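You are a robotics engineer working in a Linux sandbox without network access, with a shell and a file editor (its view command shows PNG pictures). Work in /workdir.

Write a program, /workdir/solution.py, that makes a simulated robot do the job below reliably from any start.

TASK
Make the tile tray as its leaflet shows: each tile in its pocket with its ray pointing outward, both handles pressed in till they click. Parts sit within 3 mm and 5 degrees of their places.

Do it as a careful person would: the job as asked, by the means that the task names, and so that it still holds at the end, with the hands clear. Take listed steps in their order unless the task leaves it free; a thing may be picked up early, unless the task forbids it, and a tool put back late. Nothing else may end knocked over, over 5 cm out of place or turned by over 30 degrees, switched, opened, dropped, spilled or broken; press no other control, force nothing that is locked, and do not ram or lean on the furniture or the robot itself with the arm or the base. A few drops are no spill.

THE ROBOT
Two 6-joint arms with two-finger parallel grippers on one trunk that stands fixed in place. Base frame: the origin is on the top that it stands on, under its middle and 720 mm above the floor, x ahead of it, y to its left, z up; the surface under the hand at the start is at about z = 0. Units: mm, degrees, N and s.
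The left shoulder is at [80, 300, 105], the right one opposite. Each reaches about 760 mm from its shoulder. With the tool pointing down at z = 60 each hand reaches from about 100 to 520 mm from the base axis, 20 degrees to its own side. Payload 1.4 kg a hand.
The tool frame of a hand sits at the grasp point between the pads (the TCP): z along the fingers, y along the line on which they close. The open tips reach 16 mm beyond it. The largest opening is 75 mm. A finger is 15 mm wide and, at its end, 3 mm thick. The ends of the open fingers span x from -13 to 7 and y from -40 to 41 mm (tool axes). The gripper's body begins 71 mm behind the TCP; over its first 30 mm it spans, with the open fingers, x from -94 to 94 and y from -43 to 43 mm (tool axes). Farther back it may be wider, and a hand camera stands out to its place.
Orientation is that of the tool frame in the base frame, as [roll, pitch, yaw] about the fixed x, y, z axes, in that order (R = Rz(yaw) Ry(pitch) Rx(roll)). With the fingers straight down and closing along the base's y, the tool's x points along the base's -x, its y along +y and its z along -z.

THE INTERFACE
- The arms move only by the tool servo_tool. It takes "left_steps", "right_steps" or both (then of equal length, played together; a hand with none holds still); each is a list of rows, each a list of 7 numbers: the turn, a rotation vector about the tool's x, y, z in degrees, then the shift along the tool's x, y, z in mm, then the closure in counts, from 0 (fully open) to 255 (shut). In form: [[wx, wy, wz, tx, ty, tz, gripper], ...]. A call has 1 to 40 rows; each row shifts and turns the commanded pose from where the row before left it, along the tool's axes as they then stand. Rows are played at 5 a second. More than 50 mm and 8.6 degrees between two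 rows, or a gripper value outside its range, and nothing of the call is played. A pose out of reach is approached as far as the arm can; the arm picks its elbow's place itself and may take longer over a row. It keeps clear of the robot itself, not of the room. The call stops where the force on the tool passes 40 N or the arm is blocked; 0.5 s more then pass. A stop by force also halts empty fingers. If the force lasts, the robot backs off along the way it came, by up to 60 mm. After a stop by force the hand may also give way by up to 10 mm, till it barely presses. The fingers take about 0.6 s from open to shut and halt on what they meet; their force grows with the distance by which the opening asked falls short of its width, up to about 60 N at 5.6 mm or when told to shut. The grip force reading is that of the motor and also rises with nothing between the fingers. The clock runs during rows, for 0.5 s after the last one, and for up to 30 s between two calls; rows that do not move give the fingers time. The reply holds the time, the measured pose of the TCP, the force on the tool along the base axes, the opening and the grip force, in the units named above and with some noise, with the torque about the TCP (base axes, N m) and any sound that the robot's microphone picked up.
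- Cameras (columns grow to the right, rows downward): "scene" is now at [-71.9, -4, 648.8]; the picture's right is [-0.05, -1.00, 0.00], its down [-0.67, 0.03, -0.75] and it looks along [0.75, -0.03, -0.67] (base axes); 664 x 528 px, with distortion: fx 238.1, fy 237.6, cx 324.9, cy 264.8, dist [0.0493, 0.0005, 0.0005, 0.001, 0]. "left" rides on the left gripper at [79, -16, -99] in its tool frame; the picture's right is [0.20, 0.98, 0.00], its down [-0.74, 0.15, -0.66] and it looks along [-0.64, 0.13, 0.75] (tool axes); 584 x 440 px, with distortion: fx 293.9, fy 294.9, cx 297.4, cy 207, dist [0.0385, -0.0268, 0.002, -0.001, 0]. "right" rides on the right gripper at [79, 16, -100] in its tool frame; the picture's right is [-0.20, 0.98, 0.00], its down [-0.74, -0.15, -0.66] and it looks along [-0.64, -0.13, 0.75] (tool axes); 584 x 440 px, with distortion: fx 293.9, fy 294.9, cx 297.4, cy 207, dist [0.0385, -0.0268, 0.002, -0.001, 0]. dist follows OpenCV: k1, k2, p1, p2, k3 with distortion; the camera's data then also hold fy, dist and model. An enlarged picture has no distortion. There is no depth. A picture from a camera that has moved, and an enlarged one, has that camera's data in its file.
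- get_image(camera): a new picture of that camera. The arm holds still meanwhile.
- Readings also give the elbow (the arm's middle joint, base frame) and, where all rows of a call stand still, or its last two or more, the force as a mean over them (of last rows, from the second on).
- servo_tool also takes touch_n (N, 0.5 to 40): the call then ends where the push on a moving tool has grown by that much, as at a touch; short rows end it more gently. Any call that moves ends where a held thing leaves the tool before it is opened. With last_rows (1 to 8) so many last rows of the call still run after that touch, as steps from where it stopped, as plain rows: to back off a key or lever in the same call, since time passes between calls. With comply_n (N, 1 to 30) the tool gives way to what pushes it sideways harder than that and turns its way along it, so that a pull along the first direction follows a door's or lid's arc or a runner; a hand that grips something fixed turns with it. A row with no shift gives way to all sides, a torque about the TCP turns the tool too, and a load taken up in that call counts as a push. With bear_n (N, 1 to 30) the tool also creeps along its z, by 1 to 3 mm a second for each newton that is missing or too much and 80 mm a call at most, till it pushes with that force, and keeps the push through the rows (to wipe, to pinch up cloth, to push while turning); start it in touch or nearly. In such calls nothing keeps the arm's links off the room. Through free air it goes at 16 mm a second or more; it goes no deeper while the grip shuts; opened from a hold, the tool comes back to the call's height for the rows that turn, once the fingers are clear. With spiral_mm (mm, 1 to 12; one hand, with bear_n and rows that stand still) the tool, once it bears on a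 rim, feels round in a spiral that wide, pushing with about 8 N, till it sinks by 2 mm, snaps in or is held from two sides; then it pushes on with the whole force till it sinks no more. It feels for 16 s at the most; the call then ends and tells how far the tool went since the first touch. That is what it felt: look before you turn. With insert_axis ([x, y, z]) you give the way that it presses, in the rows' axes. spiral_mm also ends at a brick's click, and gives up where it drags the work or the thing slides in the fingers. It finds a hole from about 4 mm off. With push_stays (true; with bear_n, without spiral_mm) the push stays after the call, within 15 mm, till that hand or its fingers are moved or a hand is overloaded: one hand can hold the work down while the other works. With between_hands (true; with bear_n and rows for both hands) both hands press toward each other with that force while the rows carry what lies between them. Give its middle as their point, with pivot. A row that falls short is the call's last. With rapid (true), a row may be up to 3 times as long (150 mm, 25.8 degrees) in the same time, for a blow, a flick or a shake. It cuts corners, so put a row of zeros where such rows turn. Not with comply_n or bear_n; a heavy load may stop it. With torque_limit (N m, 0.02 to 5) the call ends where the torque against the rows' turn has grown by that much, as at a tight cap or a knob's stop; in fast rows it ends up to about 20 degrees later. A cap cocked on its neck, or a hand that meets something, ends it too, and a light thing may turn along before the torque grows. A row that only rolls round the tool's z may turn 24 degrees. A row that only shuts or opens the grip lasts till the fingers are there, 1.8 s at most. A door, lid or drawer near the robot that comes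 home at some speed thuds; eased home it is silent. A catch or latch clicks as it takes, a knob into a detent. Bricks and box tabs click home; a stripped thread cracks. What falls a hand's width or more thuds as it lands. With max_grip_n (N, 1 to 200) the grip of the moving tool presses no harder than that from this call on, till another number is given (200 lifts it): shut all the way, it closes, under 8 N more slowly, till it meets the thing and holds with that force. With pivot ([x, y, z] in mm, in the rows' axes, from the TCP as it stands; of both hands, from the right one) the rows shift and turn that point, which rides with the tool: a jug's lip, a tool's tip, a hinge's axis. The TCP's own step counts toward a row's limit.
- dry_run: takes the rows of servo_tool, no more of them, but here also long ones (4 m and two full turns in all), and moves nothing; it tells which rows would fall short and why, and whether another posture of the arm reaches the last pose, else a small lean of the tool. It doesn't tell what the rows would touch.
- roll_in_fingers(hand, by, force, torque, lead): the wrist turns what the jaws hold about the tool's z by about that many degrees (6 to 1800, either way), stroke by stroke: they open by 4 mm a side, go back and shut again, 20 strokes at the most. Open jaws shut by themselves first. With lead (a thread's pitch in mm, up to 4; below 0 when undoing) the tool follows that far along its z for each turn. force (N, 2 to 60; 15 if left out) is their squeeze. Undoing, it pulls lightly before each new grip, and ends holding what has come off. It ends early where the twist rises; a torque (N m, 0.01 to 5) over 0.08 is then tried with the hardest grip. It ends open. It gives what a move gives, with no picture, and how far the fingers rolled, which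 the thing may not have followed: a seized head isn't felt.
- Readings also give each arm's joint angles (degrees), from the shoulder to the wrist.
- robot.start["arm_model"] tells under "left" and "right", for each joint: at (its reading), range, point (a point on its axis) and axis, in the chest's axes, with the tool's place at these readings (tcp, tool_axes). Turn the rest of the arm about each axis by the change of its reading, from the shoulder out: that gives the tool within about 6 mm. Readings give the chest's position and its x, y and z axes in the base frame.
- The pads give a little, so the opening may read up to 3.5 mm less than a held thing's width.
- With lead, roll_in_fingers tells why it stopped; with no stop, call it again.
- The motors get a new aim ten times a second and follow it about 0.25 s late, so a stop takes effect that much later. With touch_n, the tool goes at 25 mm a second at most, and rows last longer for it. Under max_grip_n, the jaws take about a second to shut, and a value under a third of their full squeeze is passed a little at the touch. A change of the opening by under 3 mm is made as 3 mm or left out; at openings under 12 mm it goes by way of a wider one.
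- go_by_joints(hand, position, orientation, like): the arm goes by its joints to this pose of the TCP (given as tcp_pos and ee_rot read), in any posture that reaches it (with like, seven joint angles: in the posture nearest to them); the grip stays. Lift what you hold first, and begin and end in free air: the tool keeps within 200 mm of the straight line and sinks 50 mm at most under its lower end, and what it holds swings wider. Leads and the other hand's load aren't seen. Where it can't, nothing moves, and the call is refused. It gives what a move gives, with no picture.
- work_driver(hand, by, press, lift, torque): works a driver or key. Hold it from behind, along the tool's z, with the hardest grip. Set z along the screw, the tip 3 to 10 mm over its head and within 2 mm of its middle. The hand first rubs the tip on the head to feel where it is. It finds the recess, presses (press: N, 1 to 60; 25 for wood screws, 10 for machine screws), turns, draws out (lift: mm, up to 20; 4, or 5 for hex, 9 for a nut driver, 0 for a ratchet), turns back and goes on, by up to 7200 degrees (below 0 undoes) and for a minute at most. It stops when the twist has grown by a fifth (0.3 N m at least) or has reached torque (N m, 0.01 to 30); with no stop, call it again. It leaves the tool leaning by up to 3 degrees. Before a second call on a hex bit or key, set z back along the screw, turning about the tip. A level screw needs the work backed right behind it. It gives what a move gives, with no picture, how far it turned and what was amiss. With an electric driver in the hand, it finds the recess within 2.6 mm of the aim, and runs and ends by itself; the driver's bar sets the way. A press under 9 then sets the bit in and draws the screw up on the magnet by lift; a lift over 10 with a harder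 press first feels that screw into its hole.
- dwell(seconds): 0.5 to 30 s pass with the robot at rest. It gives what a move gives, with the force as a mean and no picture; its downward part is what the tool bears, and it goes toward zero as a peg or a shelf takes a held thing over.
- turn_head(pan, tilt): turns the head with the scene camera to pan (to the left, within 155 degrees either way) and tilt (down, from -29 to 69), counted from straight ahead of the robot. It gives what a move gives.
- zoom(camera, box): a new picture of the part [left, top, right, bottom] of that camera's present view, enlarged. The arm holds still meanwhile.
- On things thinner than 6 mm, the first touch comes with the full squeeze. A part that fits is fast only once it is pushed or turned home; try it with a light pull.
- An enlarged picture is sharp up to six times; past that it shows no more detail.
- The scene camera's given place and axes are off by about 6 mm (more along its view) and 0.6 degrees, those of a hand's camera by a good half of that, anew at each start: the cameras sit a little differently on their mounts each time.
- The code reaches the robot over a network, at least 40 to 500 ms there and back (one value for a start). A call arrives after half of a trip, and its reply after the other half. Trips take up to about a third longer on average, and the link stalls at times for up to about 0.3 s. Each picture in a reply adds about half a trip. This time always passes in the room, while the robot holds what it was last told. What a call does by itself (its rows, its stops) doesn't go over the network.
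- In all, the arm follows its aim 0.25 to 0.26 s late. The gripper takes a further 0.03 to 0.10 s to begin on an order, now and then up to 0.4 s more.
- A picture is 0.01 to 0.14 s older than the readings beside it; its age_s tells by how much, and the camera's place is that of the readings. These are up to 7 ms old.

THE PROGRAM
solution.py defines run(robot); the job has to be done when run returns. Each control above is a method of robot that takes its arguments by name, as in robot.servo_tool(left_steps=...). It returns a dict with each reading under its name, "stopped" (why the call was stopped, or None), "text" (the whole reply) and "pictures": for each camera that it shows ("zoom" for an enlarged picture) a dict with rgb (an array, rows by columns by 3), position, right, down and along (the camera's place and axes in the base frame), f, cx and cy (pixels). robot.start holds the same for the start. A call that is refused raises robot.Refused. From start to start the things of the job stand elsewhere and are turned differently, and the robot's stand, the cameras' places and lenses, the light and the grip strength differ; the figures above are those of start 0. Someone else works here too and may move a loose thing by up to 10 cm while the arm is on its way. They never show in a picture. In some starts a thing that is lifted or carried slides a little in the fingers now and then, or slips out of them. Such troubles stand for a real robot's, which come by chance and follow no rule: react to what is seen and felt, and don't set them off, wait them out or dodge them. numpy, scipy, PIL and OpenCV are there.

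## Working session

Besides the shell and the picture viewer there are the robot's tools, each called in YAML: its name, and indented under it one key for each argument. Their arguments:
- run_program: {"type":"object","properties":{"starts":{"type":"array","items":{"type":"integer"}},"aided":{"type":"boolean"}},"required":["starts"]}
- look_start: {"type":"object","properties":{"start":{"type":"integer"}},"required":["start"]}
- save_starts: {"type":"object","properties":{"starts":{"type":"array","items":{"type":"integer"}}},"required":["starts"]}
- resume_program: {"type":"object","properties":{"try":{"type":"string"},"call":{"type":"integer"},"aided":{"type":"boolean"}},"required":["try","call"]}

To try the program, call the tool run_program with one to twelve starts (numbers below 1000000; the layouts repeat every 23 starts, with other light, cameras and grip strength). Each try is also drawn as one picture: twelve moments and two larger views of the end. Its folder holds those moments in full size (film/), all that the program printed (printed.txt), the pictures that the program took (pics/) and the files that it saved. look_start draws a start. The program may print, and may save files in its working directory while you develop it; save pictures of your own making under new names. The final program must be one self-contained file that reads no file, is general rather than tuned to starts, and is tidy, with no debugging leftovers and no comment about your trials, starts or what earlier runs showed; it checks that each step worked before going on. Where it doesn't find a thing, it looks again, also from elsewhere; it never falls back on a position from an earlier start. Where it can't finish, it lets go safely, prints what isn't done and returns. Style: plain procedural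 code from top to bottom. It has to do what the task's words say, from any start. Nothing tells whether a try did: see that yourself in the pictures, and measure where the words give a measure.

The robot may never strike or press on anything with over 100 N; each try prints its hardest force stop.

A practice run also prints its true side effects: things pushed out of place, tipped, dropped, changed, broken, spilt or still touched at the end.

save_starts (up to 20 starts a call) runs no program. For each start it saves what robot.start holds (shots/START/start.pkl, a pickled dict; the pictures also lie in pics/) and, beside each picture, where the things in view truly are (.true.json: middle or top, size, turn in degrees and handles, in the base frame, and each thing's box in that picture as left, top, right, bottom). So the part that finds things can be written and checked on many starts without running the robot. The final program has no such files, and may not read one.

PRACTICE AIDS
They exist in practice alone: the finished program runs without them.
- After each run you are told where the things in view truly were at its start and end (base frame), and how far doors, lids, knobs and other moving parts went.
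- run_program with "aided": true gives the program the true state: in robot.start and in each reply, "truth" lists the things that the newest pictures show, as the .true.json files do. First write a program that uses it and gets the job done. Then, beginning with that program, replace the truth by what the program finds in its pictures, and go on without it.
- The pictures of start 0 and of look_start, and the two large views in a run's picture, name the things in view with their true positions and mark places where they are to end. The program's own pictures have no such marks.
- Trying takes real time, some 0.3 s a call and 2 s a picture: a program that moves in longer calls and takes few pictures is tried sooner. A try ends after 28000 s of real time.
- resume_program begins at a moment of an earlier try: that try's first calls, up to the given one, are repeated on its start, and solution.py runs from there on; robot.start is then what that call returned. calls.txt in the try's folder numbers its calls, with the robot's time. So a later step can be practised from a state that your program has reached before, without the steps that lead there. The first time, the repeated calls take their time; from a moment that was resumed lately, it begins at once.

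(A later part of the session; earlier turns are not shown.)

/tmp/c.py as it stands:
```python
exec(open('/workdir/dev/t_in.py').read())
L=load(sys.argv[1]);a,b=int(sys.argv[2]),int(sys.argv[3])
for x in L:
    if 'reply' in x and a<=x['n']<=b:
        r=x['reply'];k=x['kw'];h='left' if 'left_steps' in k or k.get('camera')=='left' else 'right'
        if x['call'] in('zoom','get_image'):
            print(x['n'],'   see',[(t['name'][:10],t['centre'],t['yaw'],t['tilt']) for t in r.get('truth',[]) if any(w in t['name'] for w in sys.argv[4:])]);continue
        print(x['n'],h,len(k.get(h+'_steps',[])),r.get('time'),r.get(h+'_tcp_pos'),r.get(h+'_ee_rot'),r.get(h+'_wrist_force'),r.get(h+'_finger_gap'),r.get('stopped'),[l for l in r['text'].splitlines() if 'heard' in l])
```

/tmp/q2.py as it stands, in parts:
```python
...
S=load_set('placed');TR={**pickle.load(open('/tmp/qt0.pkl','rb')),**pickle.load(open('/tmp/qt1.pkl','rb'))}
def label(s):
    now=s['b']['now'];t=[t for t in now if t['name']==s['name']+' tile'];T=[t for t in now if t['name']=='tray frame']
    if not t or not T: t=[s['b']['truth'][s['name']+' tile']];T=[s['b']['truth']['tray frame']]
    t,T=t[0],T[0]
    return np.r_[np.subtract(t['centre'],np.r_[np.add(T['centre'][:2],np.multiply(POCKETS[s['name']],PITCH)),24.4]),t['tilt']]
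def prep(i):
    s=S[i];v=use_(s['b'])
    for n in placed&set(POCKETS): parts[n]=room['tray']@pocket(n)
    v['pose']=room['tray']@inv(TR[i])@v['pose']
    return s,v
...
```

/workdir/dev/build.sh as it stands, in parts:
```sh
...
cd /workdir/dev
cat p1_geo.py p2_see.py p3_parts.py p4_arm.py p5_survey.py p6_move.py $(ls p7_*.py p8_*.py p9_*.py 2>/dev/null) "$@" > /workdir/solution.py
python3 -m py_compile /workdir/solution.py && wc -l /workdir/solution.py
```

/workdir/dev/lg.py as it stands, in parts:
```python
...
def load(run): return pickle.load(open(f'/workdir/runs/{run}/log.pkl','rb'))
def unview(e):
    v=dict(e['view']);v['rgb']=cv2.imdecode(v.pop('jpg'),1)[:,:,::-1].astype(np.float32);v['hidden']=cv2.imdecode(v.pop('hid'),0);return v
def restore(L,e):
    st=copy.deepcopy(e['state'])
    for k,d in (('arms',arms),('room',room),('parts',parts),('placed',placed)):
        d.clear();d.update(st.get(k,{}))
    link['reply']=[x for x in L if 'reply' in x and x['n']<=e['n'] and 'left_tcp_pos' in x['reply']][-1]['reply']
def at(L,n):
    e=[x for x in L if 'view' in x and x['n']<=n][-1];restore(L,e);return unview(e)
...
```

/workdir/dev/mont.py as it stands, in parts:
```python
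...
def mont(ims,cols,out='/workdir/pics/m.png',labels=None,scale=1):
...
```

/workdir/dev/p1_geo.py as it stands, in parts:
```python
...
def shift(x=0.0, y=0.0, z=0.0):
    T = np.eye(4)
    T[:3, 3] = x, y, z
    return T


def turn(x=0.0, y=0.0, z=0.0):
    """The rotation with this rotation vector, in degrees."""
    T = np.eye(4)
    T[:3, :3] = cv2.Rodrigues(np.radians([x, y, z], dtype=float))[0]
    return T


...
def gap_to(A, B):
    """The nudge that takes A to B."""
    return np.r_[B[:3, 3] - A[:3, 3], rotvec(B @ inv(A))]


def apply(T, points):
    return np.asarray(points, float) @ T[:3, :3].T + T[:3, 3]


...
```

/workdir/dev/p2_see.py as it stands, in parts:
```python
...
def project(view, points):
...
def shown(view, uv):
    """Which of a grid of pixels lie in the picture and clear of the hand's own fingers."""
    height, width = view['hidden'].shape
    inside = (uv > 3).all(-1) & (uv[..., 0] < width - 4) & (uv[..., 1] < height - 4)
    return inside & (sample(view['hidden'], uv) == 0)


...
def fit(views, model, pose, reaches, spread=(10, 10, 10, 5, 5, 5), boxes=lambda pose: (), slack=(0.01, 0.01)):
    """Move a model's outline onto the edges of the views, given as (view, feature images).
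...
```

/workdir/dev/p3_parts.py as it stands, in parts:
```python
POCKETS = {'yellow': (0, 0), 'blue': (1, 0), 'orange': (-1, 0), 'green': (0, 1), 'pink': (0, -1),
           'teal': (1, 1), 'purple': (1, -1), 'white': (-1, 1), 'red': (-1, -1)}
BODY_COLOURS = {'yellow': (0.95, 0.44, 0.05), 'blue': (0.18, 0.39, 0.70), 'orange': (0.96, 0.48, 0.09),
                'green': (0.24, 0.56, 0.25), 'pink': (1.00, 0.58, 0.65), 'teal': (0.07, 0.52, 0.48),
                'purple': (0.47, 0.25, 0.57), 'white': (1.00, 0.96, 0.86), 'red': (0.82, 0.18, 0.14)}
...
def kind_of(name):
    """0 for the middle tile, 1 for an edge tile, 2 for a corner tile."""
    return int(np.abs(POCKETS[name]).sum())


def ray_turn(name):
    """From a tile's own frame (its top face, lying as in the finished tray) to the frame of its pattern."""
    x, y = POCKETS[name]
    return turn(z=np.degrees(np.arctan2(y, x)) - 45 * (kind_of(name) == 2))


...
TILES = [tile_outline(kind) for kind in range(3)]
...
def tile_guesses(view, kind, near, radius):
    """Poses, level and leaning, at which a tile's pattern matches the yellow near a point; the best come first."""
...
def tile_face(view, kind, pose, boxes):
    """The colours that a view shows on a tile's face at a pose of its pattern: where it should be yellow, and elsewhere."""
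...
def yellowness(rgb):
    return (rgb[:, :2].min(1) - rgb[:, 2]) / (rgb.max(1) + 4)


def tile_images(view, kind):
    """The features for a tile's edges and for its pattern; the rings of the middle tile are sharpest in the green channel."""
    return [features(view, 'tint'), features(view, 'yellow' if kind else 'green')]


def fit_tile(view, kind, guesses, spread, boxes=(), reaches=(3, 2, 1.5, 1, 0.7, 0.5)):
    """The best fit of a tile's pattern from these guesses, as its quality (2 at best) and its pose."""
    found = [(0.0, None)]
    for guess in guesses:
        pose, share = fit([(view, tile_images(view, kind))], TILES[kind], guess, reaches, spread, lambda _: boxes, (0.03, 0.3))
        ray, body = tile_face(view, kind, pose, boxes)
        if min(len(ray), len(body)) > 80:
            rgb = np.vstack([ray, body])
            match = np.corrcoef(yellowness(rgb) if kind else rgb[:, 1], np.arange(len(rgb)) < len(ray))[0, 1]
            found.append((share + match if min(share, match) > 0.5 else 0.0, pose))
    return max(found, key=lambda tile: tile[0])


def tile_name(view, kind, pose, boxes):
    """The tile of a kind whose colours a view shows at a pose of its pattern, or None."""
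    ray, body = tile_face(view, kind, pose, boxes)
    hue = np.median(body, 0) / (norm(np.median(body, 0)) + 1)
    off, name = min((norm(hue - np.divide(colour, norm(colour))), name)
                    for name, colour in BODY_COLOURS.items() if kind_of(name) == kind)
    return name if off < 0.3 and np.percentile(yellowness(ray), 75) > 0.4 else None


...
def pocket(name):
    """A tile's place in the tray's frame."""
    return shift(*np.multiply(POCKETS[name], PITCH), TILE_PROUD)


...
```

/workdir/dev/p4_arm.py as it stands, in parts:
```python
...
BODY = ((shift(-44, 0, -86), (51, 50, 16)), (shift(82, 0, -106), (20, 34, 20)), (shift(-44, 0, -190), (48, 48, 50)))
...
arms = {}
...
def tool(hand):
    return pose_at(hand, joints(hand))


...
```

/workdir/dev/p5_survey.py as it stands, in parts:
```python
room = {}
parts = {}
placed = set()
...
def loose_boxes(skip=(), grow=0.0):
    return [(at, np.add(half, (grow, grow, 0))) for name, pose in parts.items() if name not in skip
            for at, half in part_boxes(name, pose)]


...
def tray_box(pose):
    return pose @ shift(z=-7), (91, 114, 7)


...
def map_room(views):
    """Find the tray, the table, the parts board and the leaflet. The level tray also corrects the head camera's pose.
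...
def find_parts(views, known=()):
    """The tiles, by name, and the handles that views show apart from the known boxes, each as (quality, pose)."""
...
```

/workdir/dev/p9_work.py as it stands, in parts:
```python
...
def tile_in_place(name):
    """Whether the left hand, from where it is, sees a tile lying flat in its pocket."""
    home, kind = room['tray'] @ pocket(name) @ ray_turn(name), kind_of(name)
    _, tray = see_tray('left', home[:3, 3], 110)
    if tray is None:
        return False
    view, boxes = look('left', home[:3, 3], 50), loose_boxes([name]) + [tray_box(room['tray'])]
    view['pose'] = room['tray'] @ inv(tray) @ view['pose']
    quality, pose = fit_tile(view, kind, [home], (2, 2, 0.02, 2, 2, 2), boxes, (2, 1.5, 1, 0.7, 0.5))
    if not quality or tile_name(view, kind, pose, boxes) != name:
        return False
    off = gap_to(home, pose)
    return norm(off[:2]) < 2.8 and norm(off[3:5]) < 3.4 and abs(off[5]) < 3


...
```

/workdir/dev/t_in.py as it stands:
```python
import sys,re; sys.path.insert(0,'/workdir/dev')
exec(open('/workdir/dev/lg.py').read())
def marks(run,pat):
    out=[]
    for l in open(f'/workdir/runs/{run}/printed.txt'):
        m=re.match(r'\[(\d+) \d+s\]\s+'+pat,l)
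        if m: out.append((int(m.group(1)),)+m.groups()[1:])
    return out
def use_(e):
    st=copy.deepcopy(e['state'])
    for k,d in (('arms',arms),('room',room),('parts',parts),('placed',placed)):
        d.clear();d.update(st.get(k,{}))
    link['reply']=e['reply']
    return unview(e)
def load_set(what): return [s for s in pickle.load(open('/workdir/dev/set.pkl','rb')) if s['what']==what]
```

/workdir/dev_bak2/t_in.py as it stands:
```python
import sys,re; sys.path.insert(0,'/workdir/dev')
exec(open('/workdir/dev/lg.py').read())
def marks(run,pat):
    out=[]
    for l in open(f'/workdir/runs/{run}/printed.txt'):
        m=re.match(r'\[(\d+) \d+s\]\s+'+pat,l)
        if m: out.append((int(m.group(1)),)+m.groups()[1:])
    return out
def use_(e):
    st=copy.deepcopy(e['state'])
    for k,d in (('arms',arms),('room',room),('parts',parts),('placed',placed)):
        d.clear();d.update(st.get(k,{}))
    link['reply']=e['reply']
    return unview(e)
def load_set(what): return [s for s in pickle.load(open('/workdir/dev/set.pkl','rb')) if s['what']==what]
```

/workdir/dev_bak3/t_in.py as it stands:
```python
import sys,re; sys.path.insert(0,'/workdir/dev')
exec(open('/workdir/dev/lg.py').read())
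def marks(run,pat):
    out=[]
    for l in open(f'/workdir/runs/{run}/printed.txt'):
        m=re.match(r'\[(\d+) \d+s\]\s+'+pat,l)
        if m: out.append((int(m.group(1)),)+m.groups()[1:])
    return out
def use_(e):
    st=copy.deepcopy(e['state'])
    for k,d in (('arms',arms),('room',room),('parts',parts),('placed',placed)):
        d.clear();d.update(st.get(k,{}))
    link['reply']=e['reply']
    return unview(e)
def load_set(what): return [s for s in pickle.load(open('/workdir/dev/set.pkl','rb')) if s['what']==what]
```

```bash
cd /workdir/dev; cat > /tmp/q3.py <<'E'
__name__='x'
exec(open('/tmp/q2.py').read())
k=int(sys.argv[1]);SP=[(2,2,1.5,2,2,2),(2,2,1,1,1,1.5)][k];R=[]
for i in sorted(TR):
    s,v=prep(i);name=s['name'];home=room['tray']@pocket(name);kind=kind_of(name)
    hyp=[home]+[home@turn(z=a)@shift(3,0,2.5)@turn(y=-6)@turn(z=-a) for a in (0,90,180,270)]
    boxes=loose_boxes([name])+[tray_box(room['tray'])]
    q,pose=fit_tile(v,kind,[h@ray_turn(name) for h in hyp],SP,boxes)
    lab=label(s);bad=lab[2]>1.5
    if not q:
        print(k,i,name,'BAD' if bad else 'ok ','no fit');continue
    g=gap_to(home@ray_turn(name),pose);sc=g[2]+.4*norm(g[3:5]);nm=tile_name(v,kind,pose,boxes)
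    R.append([bad,sc,norm(g[:2]),abs(g[5]),q])
    if (bad and sc<4.8) or (not bad and (sc>3 or nm!=name or norm(g[:2])>2)): print(k,i,s['run'][9:],s['n'],name,nm,'BAD' if bad else 'ok ','%.2f'%q,g.round(1),'score %.1f'%sc)
R=np.array(R,float)
for b in (0,1): print(k,b,np.percentile(R[R[:,0]==b,1:],[0,10,50,90,98,100],axis=0))
E
export OMP_NUM_THREADS=1 OPENBLAS_NUM_THREADS=1; time (python3 /tmp/q3.py 0 >/tmp/o0 & python3 /tmp/q3.py 1 >/tmp/o1; wait); cat /tmp/o0 /tmp/o1
```

```text
0 6 4 331 purple purple ok  1.92 [-1.9 -1.   2.6 -1.2  1.2 -0.2] score 3.3
0 11 4 395 orange orange ok  1.65 [-0.7  0.1  1.9 -0.4  6.3 -0.3] score 4.4
0 15 4 403 purple purple ok  1.88 [-2.8  0.8  3.4 -0.8  0.8 -0.5] score 3.9
0 16 4 405 white white ok  1.89 [ 0.6 -0.2  2.4 -0.1  4.   0.5] score 4.0
0 17 4 407 red red ok  1.87 [ 0.5  0.1  2.4  0.4  3.4 -0.5] score 3.7
0 29 4 618 red red ok  1.90 [ 1.9 -0.8 -0.  -0.4  1.9 -0.2] score 0.7
0 46 5 395 yellow yellow ok  1.80 [-1.2  0.   2.2  0.2  2.1 -0. ] score 3.0
0 47 5 397 blue blue ok  1.98 [-2.2  1.1  2.6  0.9  0.1  0.3] score 2.9
0 49 5 401 green green ok  1.87 [-1.6 -0.6  2.5 -0.4  1.4 -0.1] score 3.1
0 50 5 403 pink pink ok  1.92 [-0.9  2.   2.5  0.7  0.5 -0.1] score 2.8
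0 66 5 597 red red ok  1.84 [ 0.6  0.3  2.5  0.3  1.8 -0.4] score 3.3
0 82 7 391 orange orange ok  1.75 [ 0.2  0.6  2.5  0.2  5.3 -0.2] score 4.6
0 86 7 399 purple purple ok  1.89 [-2.3  1.1  3.   0.1  0.5 -0.4] score 3.2
0 92 7 604 orange orange ok  1.71 [ 1.   0.6  1.3 -0.8 -6.  -0.2] score 3.7
0 94 7 608 pink pink ok  1.93 [0.2 1.8 2.7 1.1 0.5 0.3] score 3.2
0 95 7 610 teal teal ok  1.95 [-1.4 -0.5  2.7  0.   0.8  0.2] score 3.0
0 96 7 612 purple purple ok  1.93 [-2.2  0.8  3.2  0.5  0.5 -0. ] score 3.5
0 111 9 400 yellow yellow ok  1.76 [-1.5  1.   2.4  0.1  1.7 -0.1] score 3.1
0 112 9 402 blue blue ok  1.96 [-1.7  1.2  2.9  1.   0.   0.3] score 3.3
0 113 9 404 orange orange ok  1.78 [-0.1 -0.2  2.4  0.1  3.8 -0.6] score 3.9
0 114 9 406 green green ok  1.78 [-1.7 -0.3  2.6 -0.6  1.3 -0.1] score 3.2
0 115 9 408 pink pink ok  1.93 [-0.2  2.   3.2  1.1  0.1  0.1] score 3.6
0 119 9 416 red None ok  1.83 [-0.7  0.7  1.  -0.8  0.5 -0.1] score 1.4
0 124 9 913 orange orange ok  1.75 [ 0.1  0.   3.1  0.2  4.3 -0.6] score 4.8
0 126 9 917 pink pink ok  1.95 [-0.1  1.9  3.   0.8  0.1 -0.1] score 3.3
0 134 9 961 orange orange ok  1.86 [-2.  -0.6  2.3  0.9 -2.8  0.5] score 3.5
0 135 9 966 white white ok  1.96 [-1.   0.4  3.   0.1  0.8 -0. ] score 3.3
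0 151 11 418 purple purple ok  1.94 [-2.   0.3  2.4 -0.2  0.3 -0. ] score 2.6
0 153 11 422 red red ok  1.85 [ 0.5  0.1  2.4  0.2  3.4 -0.4] score 3.8
0 159 11 663 orange orange ok  1.69 [0.6 0.8 2.1 2.9 0.2 0.2] score 3.3
0 161 11 667 pink pink ok  1.87 [-1.   1.5  2.8  0.   1.2 -0.3] score 3.3
0 163 11 671 purple purple ok  1.93 [-2.   0.1  2.8 -0.2  0.4  0. ] score 3.0
0 178 23 243 orange pink ok  1.32 [-0.3  1.2  1.2  0.2  0.6 -0.7] score 1.5
0 188 23 631 red red BAD 1.90 [ 0.1 -2.4  2.5 -5.8 -0.2  0.5] score 4.8
0 190 23 651 red red BAD 1.88 [ 0.1 -2.5  2.3 -5.7 -0.5  0.3] score 4.6
0 195 23 746 orange orange ok  1.89 [-2.1  0.1  2.   1.4 -3.7  0.5] score 3.6
0 197 23 752 pink pink ok  1.94 [-0.2  0.6  2.5  1.6  0.1  0.4] score 3.1
0 204 29 104 blue blue BAD 1.80 [ 1.3 -0.6  2.4 -0.4 -5.5 -0.3] score 4.7
0 205 orange BAD no fit
0 215 29 511 red red BAD 1.86 [-0.9 -1.9  2.5 -4.1  0.5 -0.4] score 4.2
0 217 29 517 white white ok  1.89 [-0.5 -0.9  2.1  0.4  4.5  0.7] score 3.9
0 226 29 948 white white ok  1.90 [-0.4 -1.2  2.3  0.8  4.5  0.8] score 4.1
0 234 31 143 blue blue BAD 1.78 [ 1.9 -0.   2.2  0.  -5.4 -0.3] score 4.4
0 238 31 223 orange orange BAD 1.77 [ 0.7  5.1  2.1  6.7 -1.4  0. ] score 4.8
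0 244 31 429 teal teal ok  1.89 [ 0.4 -1.8  2.5 -0.9 -2.4 -1.1] score 3.5
0 248 31 554 red red BAD 1.92 [-0.2 -1.9  2.5 -5.6 -0.5 -0.1] score 4.7
0 249 31 557 red red BAD 1.93 [-0.2 -1.9  2.4 -5.7 -0.5 -0.2] score 4.6
0 273 33 141 blue blue ok  1.94 [-1.5 -1.   2.2 -2.   0.7 -0.2] score 3.0
0 276 33 227 orange pink ok  1.57 [-0.9  1.3  1.5  0.4  0.6 -0.9] score 1.8
0 289 33 660 red red ok  1.91 [-0.8  1.9  1.8  0.2  1.3 -0.5] score 2.3
0 290 33 663 red red ok  1.98 [-1.6  1.8  2.7 -0.5  2.7 -0.8] score 3.8
0 299 33 1097 red red ok  1.96 [-1.4  1.8  2.4 -0.6  2.4 -0.5] score 3.4
0 0 [[-0.67  0.09  0.    1.32]
 [ 0.55  0.37  0.04  1.77]
 [ 1.74  0.96  0.22  1.88]
 [ 3.2   1.81  0.58  1.96]
 [ 3.9   2.29  0.83  1.98]
 [ 4.79  2.96  1.07  1.99]]
0 1 [[4.18 0.36 0.   1.5 ]
 [4.66 0.71 0.1  1.78]
 [5.28 2.38 0.42 1.86]
 [7.19 5.55 0.88 1.92]
 [8.94 5.81 1.26 1.94]
 [8.96 6.14 1.85 1.97]]
1 16 4 405 white white ok  1.85 [ 0.7 -0.2  2.6  0.1  4.9  0.6] score 4.5
1 29 4 618 red red ok  1.92 [ 1.8 -0.8 -0.1 -0.1  0.9  0.1] score 0.3
1 77 7 352 white white ok  1.88 [ 0.1  0.3  2.1 -0.1  2.4 -0.6] score 3.0
1 82 7 391 orange orange ok  1.75 [ 0.2  0.6  2.7  0.1  5.8 -0.2] score 5.0
1 87 7 401 white white ok  1.82 [ 0.1 -1.4  2.7  0.1  4.7  0.4] score 4.6
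1 97 7 614 white white ok  1.86 [ 0.1 -0.8  2.9  0.4  4.8  0.5] score 4.9
1 98 7 616 red red ok  1.84 [ 0.   1.   2.8 -0.3  4.5 -0.5] score 4.6
1 100 7 626 white white ok  1.77 [-1.2 -0.7  2.3 -4.1 -0.2 -1.2] score 3.9
1 119 9 416 red None ok  1.78 [-0.8  0.5  0.7 -0.7  0.3 -0.1] score 1.0
1 121 9 445 red red ok  1.84 [-0.7  1.5  2.8  0.1  3.3 -0.9] score 4.1
1 124 9 913 orange orange ok  1.74 [ 0.3  0.   2.9 -0.2  5.4 -0.7] score 5.1
1 153 11 422 red red ok  1.82 [ 0.6  0.3  2.8 -0.3  4.9 -0.6] score 4.7
1 158 11 661 blue blue ok  1.82 [-1.5  0.4  3.2 -0.2  2.2 -0. ] score 4.1
1 164 11 673 white white ok  1.84 [-0.2 -0.6  2.6 -0.   4.9  0.6] score 4.5
1 167 11 685 pink pink ok  1.75 [-1.7  0.5  3.1  3.7 -0.2  0.5] score 4.6
1 178 23 243 orange pink ok  1.14 [-0.6  1.2  2.2  3.1 -0.1 -0.1] score 3.4
1 190 23 651 red red BAD 1.88 [ 0.1 -2.5  2.3 -5.8 -0.5  0.3] score 4.6
1 204 29 104 blue blue BAD 1.80 [ 1.2 -0.5  2.3 -0.1 -6.1 -0.5] score 4.7
1 205 orange BAD no fit
1 207 29 184 orange orange ok  1.85 [-0.2 -2.3  4.6 -3.6 -0.4 -0.1] score 6.0
1 217 29 517 white white ok  1.80 [-0.3 -1.   1.9  0.7  5.1  1. ] score 4.0
1 226 29 948 white white ok  1.85 [-0.1 -1.2  1.9  0.7  4.9  0.7] score 3.9
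1 231 29 963 blue blue ok  1.91 [-1.2 -0.1  2.6 -1.9 -0.2 -0.2] score 3.3
1 238 31 223 orange orange BAD 1.73 [ 1.   5.1  2.   6.4 -0.4 -0.3] score 4.6
1 241 31 373 pink pink ok  1.81 [-0.6 -0.8  1.4 -0.6 -5.3 -0.3] score 3.5
1 242 31 397 teal teal BAD 1.71 [ 4.4  2.2  1.2  0.3 -4.6  0.2] score 3.0
1 243 31 402 teal teal BAD 1.70 [ 4.   2.2  1.5  0.5 -4.7  0.2] score 3.4
1 248 31 554 red red BAD 1.93 [-0.2 -1.9  2.5 -5.8 -0.4 -0.1] score 4.8
1 249 31 557 red red BAD 1.93 [-0.2 -1.9  2.4 -5.8 -0.4 -0.2] score 4.7
1 260 31 861 white white ok  1.79 [-0.7 -0.   2.9  0.5  3.5  0.6] score 4.4
1 274 33 197 orange orange BAD 1.81 [ 0.4  5.6  2.2  6.2  0.7 -1.1] score 4.7
1 276 33 227 orange pink ok  1.54 [-0.7  0.3  0.2 -0.  -0.2 -0.5] score 0.3
1 283 33 466 teal teal BAD 1.68 [ 4.5  2.7  1.3  0.4 -4.2 -0.3] score 3.0
1 288 33 633 red red BAD 1.86 [-0.1 -2.6  2.3 -6.2  0.4 -0.7] score 4.7
1 295 33 678 green green ok  1.78 [-1.5 -0.7  2.2 -0.5  2.4 -0. ] score 3.2
1 304 33 1112 green green ok  1.79 [-1.7 -0.8  2.6 -0.5  2.6 -0.1] score 3.6
1 0 [[-1.01  0.12  0.    1.14]
 [ 0.06  0.33  0.02  1.74]
 [ 0.66  0.75  0.14  1.84]
 [ 1.65  1.34  0.52  1.91]
 [ 4.62  1.72  0.73  1.95]
 [ 6.02  2.28  1.23  1.98]]
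1 1 [[2.98 0.42 0.02 1.42]
 [4.65 0.99 0.12 1.62]
 [5.23 2.38 0.42 1.82]
 [5.78 5.57 1.04 1.91]
 [7.26 5.88 1.63 1.93]
 [8.1  6.2  1.85 1.94]]
real	0m40.783s
user	1m18.231s
sys	0m1.837s
```

```bash
cd /workdir/dev; cat mont.py; cat > /tmp/q4.py <<'E'
__name__='x'
exec(open('/tmp/q2.py').read())
fs=[]
for i in (178,276,119):
    s,v=prep(i);cv2.imwrite(f'/tmp/a{i}.png',img(v));fs.append(f'/tmp/a{i}.png')
L=load('021_start31')
for n in (54,56,58,63,96):
    e=[x for x in L if 'view' in x and x['n']<=n][-1]
    v=at(L,n);print(n,e['n'],v['f'])
    cv2.imwrite(f'/tmp/b{n}.png',img(v));fs.append(f'/tmp/b{n}.png')
v=at(L,53);cv2.imwrite('/tmp/b53.png',img(v));fs.append('/tmp/b53.png')
import os;os.system('python3 /workdir/dev/mont.py 3 0.8 '+' '.join(fs))
E
python3 /tmp/q4.py; python3 /tmp/c.py 021_start31 50 75 yellow | cut -c1-170
```

```text
#!/usr/bin/env python3
import sys,cv2,numpy as np,os
def mont(ims,cols,out='/workdir/pics/m.png',labels=None,scale=1):
    h=max(i.shape[0] for i in ims);w=max(i.shape[1] for i in ims)
    rows=(len(ims)+cols-1)//cols
    M=np.zeros((rows*h,cols*w,3),np.uint8)
    for k,i in enumerate(ims):
        y,x=k//cols*h,k%cols*w
        M[y:y+i.shape[0],x:x+i.shape[1]]=i
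    if scale!=1:M=cv2.resize(M,None,fx=scale,fy=scale,interpolation=cv2.INTER_AREA)
    if labels:
        for k,l in enumerate(labels):
            y,x=int(k//cols*h*scale),int(k%cols*w*scale)
            cv2.putText(M,str(l),(x+3,y+14),0,.45,(0,0,0),3);cv2.putText(M,str(l),(x+3,y+14),0,.45,(0,255,255),1)
    cv2.imwrite(out,M)
if __name__=='__main__':
    cols=int(sys.argv[1]);scale=float(sys.argv[2]);fs=sys.argv[3:]
    mont([cv2.imread(f) for f in fs],cols,labels=[os.path.basename(f)[:-4] for f in fs],scale=scale)
54 54 [656.8 656.8]
56 56 [656.8 656.8]
58 58 [656.8 656.8]
63 63 [659.4 659.4]
96 96 [293.4 293.4]
50 left 2 123.6 [487.4, 524.1, 29.8] [178.5, 0.0, 107.4] [2.1, 1.0, -0.6] 69.9 None []
51 left 1 125.6 [487.1, 524.3, 29.6] [178.6, 0.0, 107.5] [0.1, 0.0, 0.4] 47.1 None []
52 left 6 127.8 [487.2, 523.5, 79.0] [177.9, -0.1, 107.5] [-2.7, -1.2, -1.3] 47.1 None []
53 left 16 131.9 [313.0, 240.2, 59.8] [179.3, 1.2, 89.1] [2.4, -0.2, -0.3] 47.1 None []
54    see [('yellow til', [312.0, 247.0, 47.0], 1.0, 0)]
55 left 2 134.0 [311.8, 241.2, 61.8] [179.7, 1.0, 89.4] [-1.6, 0.6, -1.6] 47.1 None []
56    see [('yellow til', [311.0, 248.0, 49.0], 1.0, 1)]
57 left 2 136.1 [313.0, 241.3, 66.6] [179.7, 0.8, 89.4] [1.5, -0.7, -0.9] 47.1 None []
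58    see [('yellow til', [311.0, 248.0, 54.0], 1.0, 1)]
59    see [('yellow til', [311.0, 248.0, 54.0], 1.0, 1)]
60 left 6 139.7 [311.8, 240.0, 47.6] [178.4, 2.1, 87.9] [-0.4, 0.7, 0.3] 47.1 None []
61 left 7 142.1 [311.4, 240.1, 45.7] [179.0, 1.8, 88.1] [0.5, 0.1, 1.1] 47.1 None []
62 left 7 144.4 [311.7, 240.4, 45.1] [178.7, 1.8, 88.0] [0.1, 0.6, 1.0] 47.1 None []
63    see [('yellow til', [311.0, 247.0, 32.0], 0.0, 1)]
64 left 2 146.5 [309.6, 241.3, 46.8] [179.3, 1.6, 88.0] [0.0, 0.3, -0.4] 47.1 None []
65    see [('yellow til', [308.0, 248.0, 34.0], 0.0, 0)]
66 left 2 148.6 [310.2, 242.4, 51.2] [179.1, 1.6, 87.8] [-0.1, -0.1, -1.4] 47.1 None []
67    see [('yellow til', [309.0, 248.0, 38.0], 0.0, 0)]
68 left 2 150.7 [311.2, 242.3, 57.0] [178.8, 1.7, 87.8] [0.7, -1.2, -0.4] 47.1 None []
69    see [('yellow til', [310.0, 248.0, 44.0], 0.0, 1)]
70 left 2 152.8 [310.9, 242.3, 61.6] [179.0, 1.7, 87.8] [-0.3, -0.4, -1.2] 47.1 None []
71    see [('yellow til', [310.0, 248.0, 48.0], 0.0, 0)]
72 left 2 154.9 [310.9, 242.0, 66.9] [178.7, 1.8, 87.8] [-0.8, 0.1, -1.0] 47.1 None []
73    see [('yellow til', [310.0, 248.0, 54.0], 0.0, 1)]
74 left 2 157.0 [310.1, 241.4, 71.4] [178.9, 1.8, 87.7] [0.0, -0.2, -1.4] 47.1 None []
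75 left 13 160.8 [231.9, -6.3, 62.7] [179.6, 2.5, 88.3] [-0.5, 1.8, -0.5] 47.1 None []
```

View /workdir/pics/m.png

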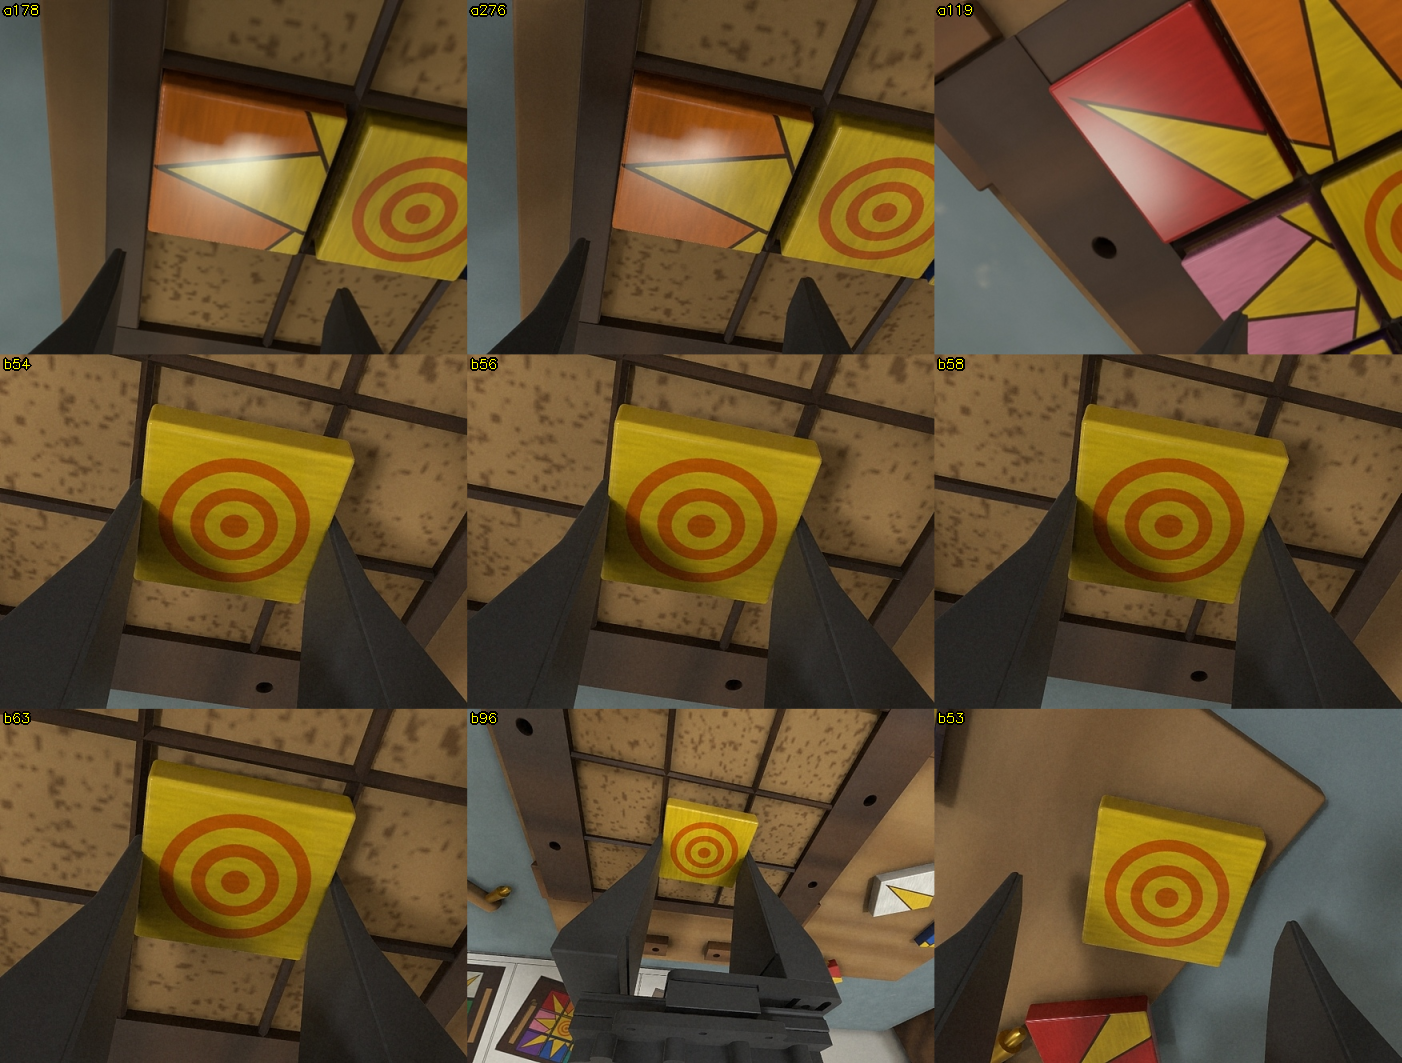

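```bash
cd /workdir/dev; cat > /tmp/q5.py <<'E'
exec(open('/workdir/dev/t_in.py').read())
L=load('021_start31')
for n in (54,56,58,63,65,95):
    v=at(L,n);name,ih=arms['left']['holds'];v=dict(v,pose=inv(tool('left'))@v['pose'])
    pose,share=fit([(v,tile_images(v,0))],TILES[0],ih@ray_turn(name),(3,2,1.5,1,.7,.5),(4,1,4,.7,6,1),lambda _:(),(0.03,0.3))
    ray,body=tile_face(v,0,pose,());rgb=np.vstack([ray,body]);lab=np.arange(len(rgb))<len(ray)
    print(n,share,np.corrcoef(rgb[:,1],lab)[0,1],np.corrcoef(rgb[:,1]/(rgb[:,0]+4),lab)[0,1],gap_to(ih@ray_turn(name),pose))
# head views: which measure works from afar
import glob
for run in ('019_start4','019_start5','019_start7','019_start9','019_start11','021_start23','021_start29','021_start31','021_start33'):
    L=load(run);hv=[e for e in L if 'view' in e and 'hand' not in e['view']][:3]
    st=[e for e in L if 'view' in e and 'hand' in e['view']][0]['state'];P=st['parts'].get('yellow')
    restore(L,[e for e in L if 'view' in e and 'hand' in e['view']][0])
    out=[]
    for e in hv:
        v=unview(e);v['pose']=v['pose']@room['head fix']
        if not shown(v,project(v,P[:3,3])[None,None])[0,0]: continue
        q,pose=fit_tile(v,0,[P@ray_turn('yellow')]+tile_guesses(v,0,P[:3,3],18),(6,6,5,8,8,10))
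        if not q: out.append(None);continue
        ray,body=tile_face(v,0,pose,());rgb=np.vstack([ray,body]);lab=np.arange(len(rgb))<len(ray)
        out.append(np.round([q,np.corrcoef(rgb[:,1],lab)[0,1],np.corrcoef(rgb[:,1]/(rgb[:,0]+4),lab)[0,1]],2))
    print(run,out)
E
python3 /tmp/q5.py
```

```text
54 0.8837209302325582 0.47574082407551427 0.9651135909138262 [ 0.35  0.41  0.6  -0.4   0.98 -0.41]
56 0.8837209302325582 0.4828317737522641 0.9686543485926249 [ 0.26  0.21  0.31 -0.38  0.87 -0.38]
58 0.8846153846153846 0.499355619421358 0.9688631554619526 [ 0.18 -0.33  0.46 -0.35  0.79 -0.35]
63 0.8846153846153846 0.48073491066506063 0.9660976262580843 [-0.21  0.4   0.31 -0.35  0.04 -0.2 ]
65 0.8837209302325582 0.4754780605072501 0.9636149135846039 [ 0.17  0.55 -0.39 -0.25  0.12 -0.06]
95 0.9393939393939394 0.575166343848483 0.9888871824248932 [ 1.92 -0.13 -0.76  0.27  0.39  0.01]
019_start4 [array([1.9 , 0.96, 0.81])]
019_start5 [array([1.95, 0.98, 0.95]), array([1.96, 0.98, 0.94])]
019_start7 [array([1.9 , 0.98, 0.96]), array([1.93, 0.98, 0.95])]
019_start9 [None, array([1.96, 0.97, 0.87])]
019_start11 [array([1.94, 0.98, 0.93]), array([1.94, 0.98, 0.91])]
021_start23 [array([1.93, 0.98, 0.94]), array([1.95, 0.97, 0.94])]
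021_start29 [array([1.92, 0.98, 0.95])]
021_start31 [array([1.85, 0.98, 0.9 ])]
021_start33 [array([1.9 , 0.98, 0.94]), array([1.91, 0.98, 0.93])]
```

```bash
cd /workdir/dev; python3 - <<'E'
def sub(f,a,b):
    s=open(f).read(); assert s.count(a)==1,(f,a,s.count(a)); open(f,'w').write(s.replace(a,b))
sub('p3_parts.py',"yellowness(rgb) if kind else rgb[:, 1], np.arange","yellowness(rgb) if kind else rgb[:, 1] / (rgb[:, 0] + 4), np.arange")
sub('p3_parts.py','''    """The tile of a kind whose colours a view shows at a pose of its pattern, or None."""
    ray, body = tile_face(view, kind, pose, boxes)
    hue = np.median(body, 0) / (norm(np.median(body, 0)) + 1)
''','''    """The tile of a kind whose colours a view shows at a pose of its pattern, or None. Glare pales the lighter parts."""
    ray, body = tile_face(view, kind, pose, boxes)
    colour = np.median(body[body.min(1) <= np.percentile(body.min(1), 40)], 0)
    hue = colour / (norm(colour) + 1)
''')
sub('p3_parts.py','''np.divide(colour, norm(colour))), name)
                    for name, colour in BODY''','''np.divide(paint, norm(paint))), name)
                    for name, paint in BODY''')
sub('p9_work.py','''    """Whether the left hand, from where it is, sees a tile lying flat in its pocket."""
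    home, kind = room['tray'] @ pocket(name) @ ray_turn(name), kind_of(name)
''','''    """Whether the left hand, from where it is, sees a tile lying flat in its pocket and not propped on a wall."""
    home, kind = room['tray'] @ pocket(name), kind_of(name)
''')
sub('p9_work.py','''    quality, pose = fit_tile(view, kind, [home], (2, 2, 0.02, 2, 2, 2), boxes, (2, 1.5, 1, 0.7, 0.5))
    if not quality or tile_name(view, kind, pose, boxes) != name:
        return False
    off = gap_to(home, pose)
    return norm(off[:2]) < 2.8 and norm(off[3:5]) < 3.4 and abs(off[5]) < 3
''','''    propped = [home @ turn(z=side) @ shift(3, 0, 2.5) @ turn(y=-6) @ turn(z=-side) for side in (0, 90, 180, 270)]
    quality, pose = fit_tile(view, kind, [guess @ ray_turn(name) for guess in (home, *propped)], (2, 2, 0.5, 0.3, 0.3, 1.5), boxes)
    if quality:
        quality, pose = fit_tile(view, kind, [pose], (3, 3, 3, 5, 5, 5), boxes, (1.5, 1, 0.7, 0.5))
    if not quality:
        return False
    off = gap_to(home @ ray_turn(name), pose)
    return norm(off[:2]) < 3.2 and off[2] + 0.4 * norm(off[3:5]) < 4.2 and abs(off[5]) < 3
''')
E
cat > /tmp/q6.py <<'E'
__name__='x'
exec(open('/tmp/q2.py').read())
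k=int(sys.argv[1]);cnt={};offs=[]
_ft=fit_tile;last={}
def fit_tile(*a):
    last['r']=_ft(*a);return last['r']
for i in sorted(TR)[k::2]:
    s=S[i];v=use_(s['b']);name=s['name']
    for n in placed&set(POCKETS): parts[n]=room['tray']@pocket(n)
    see_tray=lambda *a:(None,TR[i]);look=lambda *a:v
    r=tile_in_place(name);bad=label(s)[2]>1.5
    cnt[bad,r]=cnt.get((bad,r),0)+1
    q,pose=last['r'];boxes=loose_boxes([name])+[tray_box(room['tray'])]
    nm=tile_name(v,kind_of(name),pose,boxes) if q else None
    if r==bad or (q and nm!=name): print(i,s['run'],s['n'],name,nm,bad,r,q,None if pose is None else gap_to(room['tray']@pocket(name)@ray_turn(name),pose))
print(cnt)
E
export OMP_NUM_THREADS=1 OPENBLAS_NUM_THREADS=1; time (python3 /tmp/q6.py 0 >/tmp/o0 & python3 /tmp/q6.py 1 >/tmp/o1; wait); cat /tmp/o0 /tmp/o1; cat t_sur.py | head -40
```

```text
66 019_start5 597 red red False False 1.8473368298708608 [ 0.43  0.6   3.42  0.94  2.07 -0.27]
178 021_start23 243 orange None False False 0.0 None
{(np.False_, np.True_): 128, (np.False_, np.False_): 2, (np.True_, np.False_): 24}
{(np.False_, np.True_): 136, (np.True_, np.False_): 18}
from tc import *
exec(open('p5_survey.py').read())
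ims=[]
for r in RUNS:
    L={e['tag']:e for e in log(r)};V=[make_view(L['zoom%d'%p]['pic']) for p,_ in HEAD_TURNS];room.clear();t0=time.time()
    truth={(t['name'],tuple(t['centre'])):t for e in L.values() if e['cam']=='scene' for t in e['truth']}.values()
    map_room(V);t1=time.time();tiles,hs=find_parts(V);print(r,'time',round(t1-t0,1),round(time.time()-t1,1))
    for t in truth:
        n=t['name'].split()[0];c=np.array(t['centre'])
        if t['name'].endswith(' tile'):
            if n not in tiles: print('  MISSING',t)
            else: print('  ',n,round(tiles[n][0],1),(apply(tiles[n][1],[0,0,-5])-c).round(),round(wrap(yaw_of(tiles[n][1])-t['yaw']-90,90 if n=='yellow' else 360)),end='')
        elif 'handle' in t['name']:
            q,T=min(hs,key=lambda h:norm(apply(h[1],[0,0,-15])-c));print('\n   handle',len(hs),round(q,2),(apply(T,[0,0,-15])-c).round(),t['tilt'],np.degrees(np.arccos(T[2,2])).round(),end='')
        else:
            k={'tray frame':'tray','tile parts board':'parts board','tile tray leaflet':'leaflet'}.get(t['name'])
            if k: print('\n  ',k,(room[k][:2,3]-c[:2]).round(),round(wrap(yaw_of(room[k])-t['yaw'],90)),end='')
    print()
real	0m23.424s
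user	0m44.813s
sys	0m1.133s
```

```bash
cd /workdir/dev; cat > /tmp/q7.py <<'E'
exec(open('/workdir/dev/t_in.py').read())
runs=['018_start%d'%k for k in range(6)]+['019_start%d'%k for k in range(4,12)]+['021_start%d'%k for k in (23,29,31,33)]
_tn=tile_name;offs=[]
def tile_name(view,kind,pose,boxes):
    ray,body=tile_face(view,kind,pose,boxes)
    colour=np.median(body[body.min(1)<=np.percentile(body.min(1),40)],0);hue=colour/(norm(colour)+1)
    o=sorted((norm(hue-np.divide(p,norm(p))),n) for n,p in BODY_COLOURS.items() if kind_of(n)==kind)
    r=_tn(view,kind,pose,boxes)
    if r: offs.append((r,o[0][0],o[1][0] if len(o)>1 else 1))
    return r
for run in runs[int(sys.argv[1])::2]:
    L=load(run);hv=[e for e in L if 'view' in e and 'hand' not in e['view']][:3]
    V=[unview(e) for e in hv];room.clear();parts.clear();placed.clear();truth=hv[-1]['truth'];del L
    map_room(V);tiles,hs=find_parts(V)
    print(run,len(tiles),len(hs),' '.join('%s %.1f %.0f'%(n[:3],tiles[n][0],norm(apply(tiles[n][1],(0,0,-5))-truth[n+' tile']['centre'])) if n in tiles else 'MISSING '+n for n in POCKETS))
for n in POCKETS:
    a=np.array([o[1:] for o in offs if o[0]==n]);print(n,len(a),a[:,0].max().round(2),(a[:,1]-a[:,0]).min().round(2))
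E
export OMP_NUM_THREADS=1 OPENBLAS_NUM_THREADS=1; time (python3 /tmp/q7.py 0 >/tmp/o0 & python3 /tmp/q7.py 1 >/tmp/o1; wait); cat /tmp/o0 /tmp/o1
```

```text
018_start0 9 2 yel 1.8 5 blu 1.8 6 ora 1.8 5 gre 1.9 7 pin 2.0 7 tea 1.9 8 pur 1.9 6 whi 1.9 6 red 1.8 6
018_start2 9 2 yel 1.9 10 blu 2.0 7 ora 1.8 6 gre 1.9 7 pin 1.9 5 tea 1.8 12 pur 2.0 11 whi 1.9 8 red 1.9 10
018_start4 9 2 yel 1.7 14 blu 1.9 13 ora 1.9 13 gre 1.9 14 pin 1.9 14 tea 1.9 13 pur 1.8 14 whi 1.9 13 red 1.9 15
019_start4 9 2 yel 1.7 14 blu 1.9 13 ora 1.9 13 gre 2.0 14 pin 1.9 13 tea 1.8 13 pur 1.8 13 whi 1.9 13 red 1.8 14
019_start6 8 1 yel 1.9 19 blu 1.9 18 ora 1.7 17 gre 1.7 16 pin 2.0 17 tea 1.9 19 pur 1.8 18 MISSING white red 2.0 18
019_start8 9 2 yel 1.8 7 blu 1.9 7 ora 1.8 7 gre 1.9 7 pin 1.9 9 tea 1.9 7 pur 1.9 8 whi 1.9 8 red 1.9 6
019_start10 9 2 yel 1.9 8 blu 1.8 8 ora 1.7 8 gre 1.9 8 pin 1.9 10 tea 1.8 8 pur 1.8 10 whi 2.0 8 red 1.9 9
021_start23 9 2 yel 1.9 9 blu 1.8 6 ora 1.8 8 gre 1.9 10 pin 1.9 6 tea 1.9 9 pur 1.9 9 whi 1.9 6 red 1.8 7
021_start31 9 2 yel 1.8 14 blu 1.8 14 ora 1.8 13 gre 1.9 16 pin 1.9 15 tea 1.9 15 pur 1.9 15 whi 1.9 16 red 1.9 15
yellow 13 0.12 0.88
blue 9 0.08 0.5
orange 9 0.06 0.32
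green 11 0.05 0.47
pink 9 0.04 0.38
teal 9 0.13 0.3
purple 9 0.05 0.23
white 11 0.03 0.29
red 13 0.1 0.44
018_start1 9 2 yel 1.9 5 blu 1.9 5 ora 1.7 5 gre 1.8 4 pin 1.8 7 tea 1.8 5 pur 1.9 2 whi 1.9 3 red 1.9 8
018_start3 9 2 yel 1.8 14 blu 1.9 11 ora 1.8 8 gre 1.8 8 pin 2.0 8 tea 1.8 14 pur 1.8 7 whi 2.0 8 red 1.8 9
018_start5 9 2 yel 1.9 9 blu 1.9 3 ora 1.7 13 gre 1.8 4 pin 1.9 3 tea 1.8 5 pur 1.7 4 whi 1.9 5 red 1.9 12
019_start5 9 2 yel 1.9 9 blu 1.9 3 ora 1.8 12 gre 1.8 4 pin 1.9 3 tea 1.8 5 pur 1.7 4 whi 1.9 5 red 1.9 9
019_start7 9 2 yel 1.9 8 blu 1.9 6 ora 1.7 8 gre 1.9 7 pin 2.0 8 tea 1.9 7 pur 1.8 6 whi 1.9 9 red 1.9 8
019_start9 9 2 yel 1.9 28 blu 1.8 23 ora 1.7 21 gre 1.6 22 pin 1.8 24 tea 1.8 25 pur 1.8 21 whi 1.9 25 red 1.8 24
019_start11 9 1 yel 1.9 13 blu 1.9 10 ora 1.8 15 gre 1.8 9 pin 2.0 9 tea 1.7 9 pur 1.8 10 whi 2.0 10 red 1.9 8
021_start29 8 1 yel 1.9 9 blu 1.9 7 ora 1.8 7 gre 1.7 5 pin 1.9 5 tea 1.9 4 pur 1.8 8 MISSING white red 1.9 8
021_start33 9 2 yel 1.9 5 blu 1.9 4 ora 1.8 2 gre 1.9 3 pin 1.9 3 tea 1.8 6 pur 1.8 3 whi 1.9 5 red 1.9 5
yellow 15 0.12 0.88
blue 10 0.1 0.44
orange 10 0.08 0.28
green 9 0.07 0.43
pink 11 0.04 0.39
teal 11 0.15 0.25
purple 9 0.05 0.23
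white 13 0.03 0.29
red 15 0.28 0.24
real	1m19.030s
user	2m33.078s
sys	0m0.706s
```

```bash
cd /workdir; grep -v "^ *$" runs/021_start33/printed.txt | awk -F'[][ ]' '$2>=318 && $2<=350' | cut -c1-260; python3 /tmp/c.py 021_start33 318 340 pink | cut -c1-200
```

```text
[322 470s] IN PLACE green (1.88, array([ 0.6, -0.9,  0. ,  0.7,  0.1, -0.1])) truth (array([ 1. , -1. , -0.4]), 0.0, 0)
[326 476s]   examine right pink [-4.1 -0.7 -2.3  0.8  0.1]
[326 476s] plan pink [ 270.9 -199.7   19.7] yaw 83 tilt 0 ('left', 'fit', 3.8, 70, array([ 0. ,  4.3, 10. ]), 10)
[330 488s]   examine left pink [ 3.7 -5.9 12.2  0.2  0.2]
[331 490s] TEXT left hand out of reach, approached as far as the arm can: row 5 (row 5: the arm would meet the other arm; short by 4.0 mm and 1.0 degrees)
[331 490s] RESTATE left
[332 490s] RESTATE right
[334 492s] TEXT left hand out of reach, approached as far as the arm can: row 2 (row 2: the arm would meet the other arm; short by 3.0 mm and 0.0 degrees)
[334 492s] RESTATE left
[335 493s] RESTATE right
[336 494s]   move_in failed [ 3.5  7.2 16.2 -0.1  0.6  1.2]
[337 495s] TAKE FAILED pink 70.0
[341 504s]   examine right pink [-3.8 -1.  -2.6  0.8  0.1]
[341 504s] plan pink [ 271.2 -200.    19.9] yaw 83 tilt 0 ('right', 'set aside', 6.0, 70, array([1.5, 0. , 9.5]), 0)
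[344 511s]   examine right pink [-1.9 -1.5 -1.9  0.7  0.2]
[348 518s]   grip True 47.2 [-0.7 -0.8 -2.   0.3  0.1 -0.3]
318 left 1 466.9 [312.3, 253.0, 42.7] [-178.4, -10.6, -90.6] [0.0, -0.3, 0.1] 51.2 None []
319 left 5 468.4 [312.5, 253.9, 53.7] [-178.4, -10.5, -90.5] [0.6, 0.3, -0.6] 51.2 None []
320 left 4 469.8 [312.0, 253.6, 82.1] [-178.6, -10.5, -90.5] [-0.4, 1.2, -1.1] 51.2 None []
321    see [('pink tile', [278.0, -196.0, 15.0], -8.0, 0)]
322    see [('pink tile', [278.0, -196.0, 15.0], -8.0, 0)]
323 left 16 474.0 [302.1, 324.8, 130.6] [-179.2, 1.4, -175.3] [-1.5, 0.3, 0.0] 51.2 None []
324 right 7 476.0 [287.4, -204.4, 86.1] [179.6, 1.9, -157.2] [0.4, -0.4, 1.5] 74.9 None []
325    see [('pink tile', [278.0, -196.0, 15.0], -8.0, 0)]
326    see [('pink tile', [278.0, -196.0, 15.0], -8.0, 0)]
327 right 7 479.3 [305.9, -318.9, 130.3] [179.9, 1.8, 176.0] [-0.5, 0.4, -1.5] 74.9 None []
328 left 32 486.3 [257.9, -197.8, 75.6] [178.2, -10.0, -7.7] [0.7, -1.2, 1.0] 74.9 None []
329 left 3 487.5 [258.2, -199.0, 55.2] [179.2, -9.6, -8.0] [1.1, -2.8, 0.3] 74.9 None []
330    see [('pink tile', [278.0, -196.0, 15.0], -8.0, 0)]
331 left 7 489.6 [270.6, -197.6, 62.4] [177.9, -9.4, -6.8] [0.2, 0.5, 0.0] 70.0 None []
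332 right 0 490.4 [306.5, -319.3, 131.0] [179.9, 1.9, 176.0] [0.0, 0.0, 0.0] 74.9 None []
333 right 0 491.1 [306.7, -319.2, 130.8] [180.0, 2.0, 176.0] [-0.3, 0.0, -1.0] 74.9 None []
334 left 7 492.1 [270.6, -197.7, 58.5] [178.1, -9.4, -6.9] [1.6, -2.9, 0.8] 70.0 None []
335 right 0 492.9 [306.7, -319.1, 130.8] [180.0, 2.0, 176.0] [0.6, 1.2, -0.2] 74.9 None []
336 right 0 493.7 [306.7, -319.1, 130.8] [180.0, 2.0, 176.0] [-0.4, 0.2, 0.3] 74.9 None []
337 left 4 495.0 [263.7, -193.9, 75.0] [178.6, -9.6, -8.2] [0.5, -2.9, 1.0] 70.0 None []
338 left 32 502.1 [300.7, 324.6, 131.7] [-179.6, 1.0, -175.7] [1.9, 0.2, 1.7] 70.0 None []
339 right 7 504.1 [284.2, -198.3, 93.2] [179.5, 1.9, -156.0] [-0.6, -0.2, 0.3] 74.9 None []
340    see [('pink tile', [278.0, -196.0, 15.0], -8.0, 0)]
```

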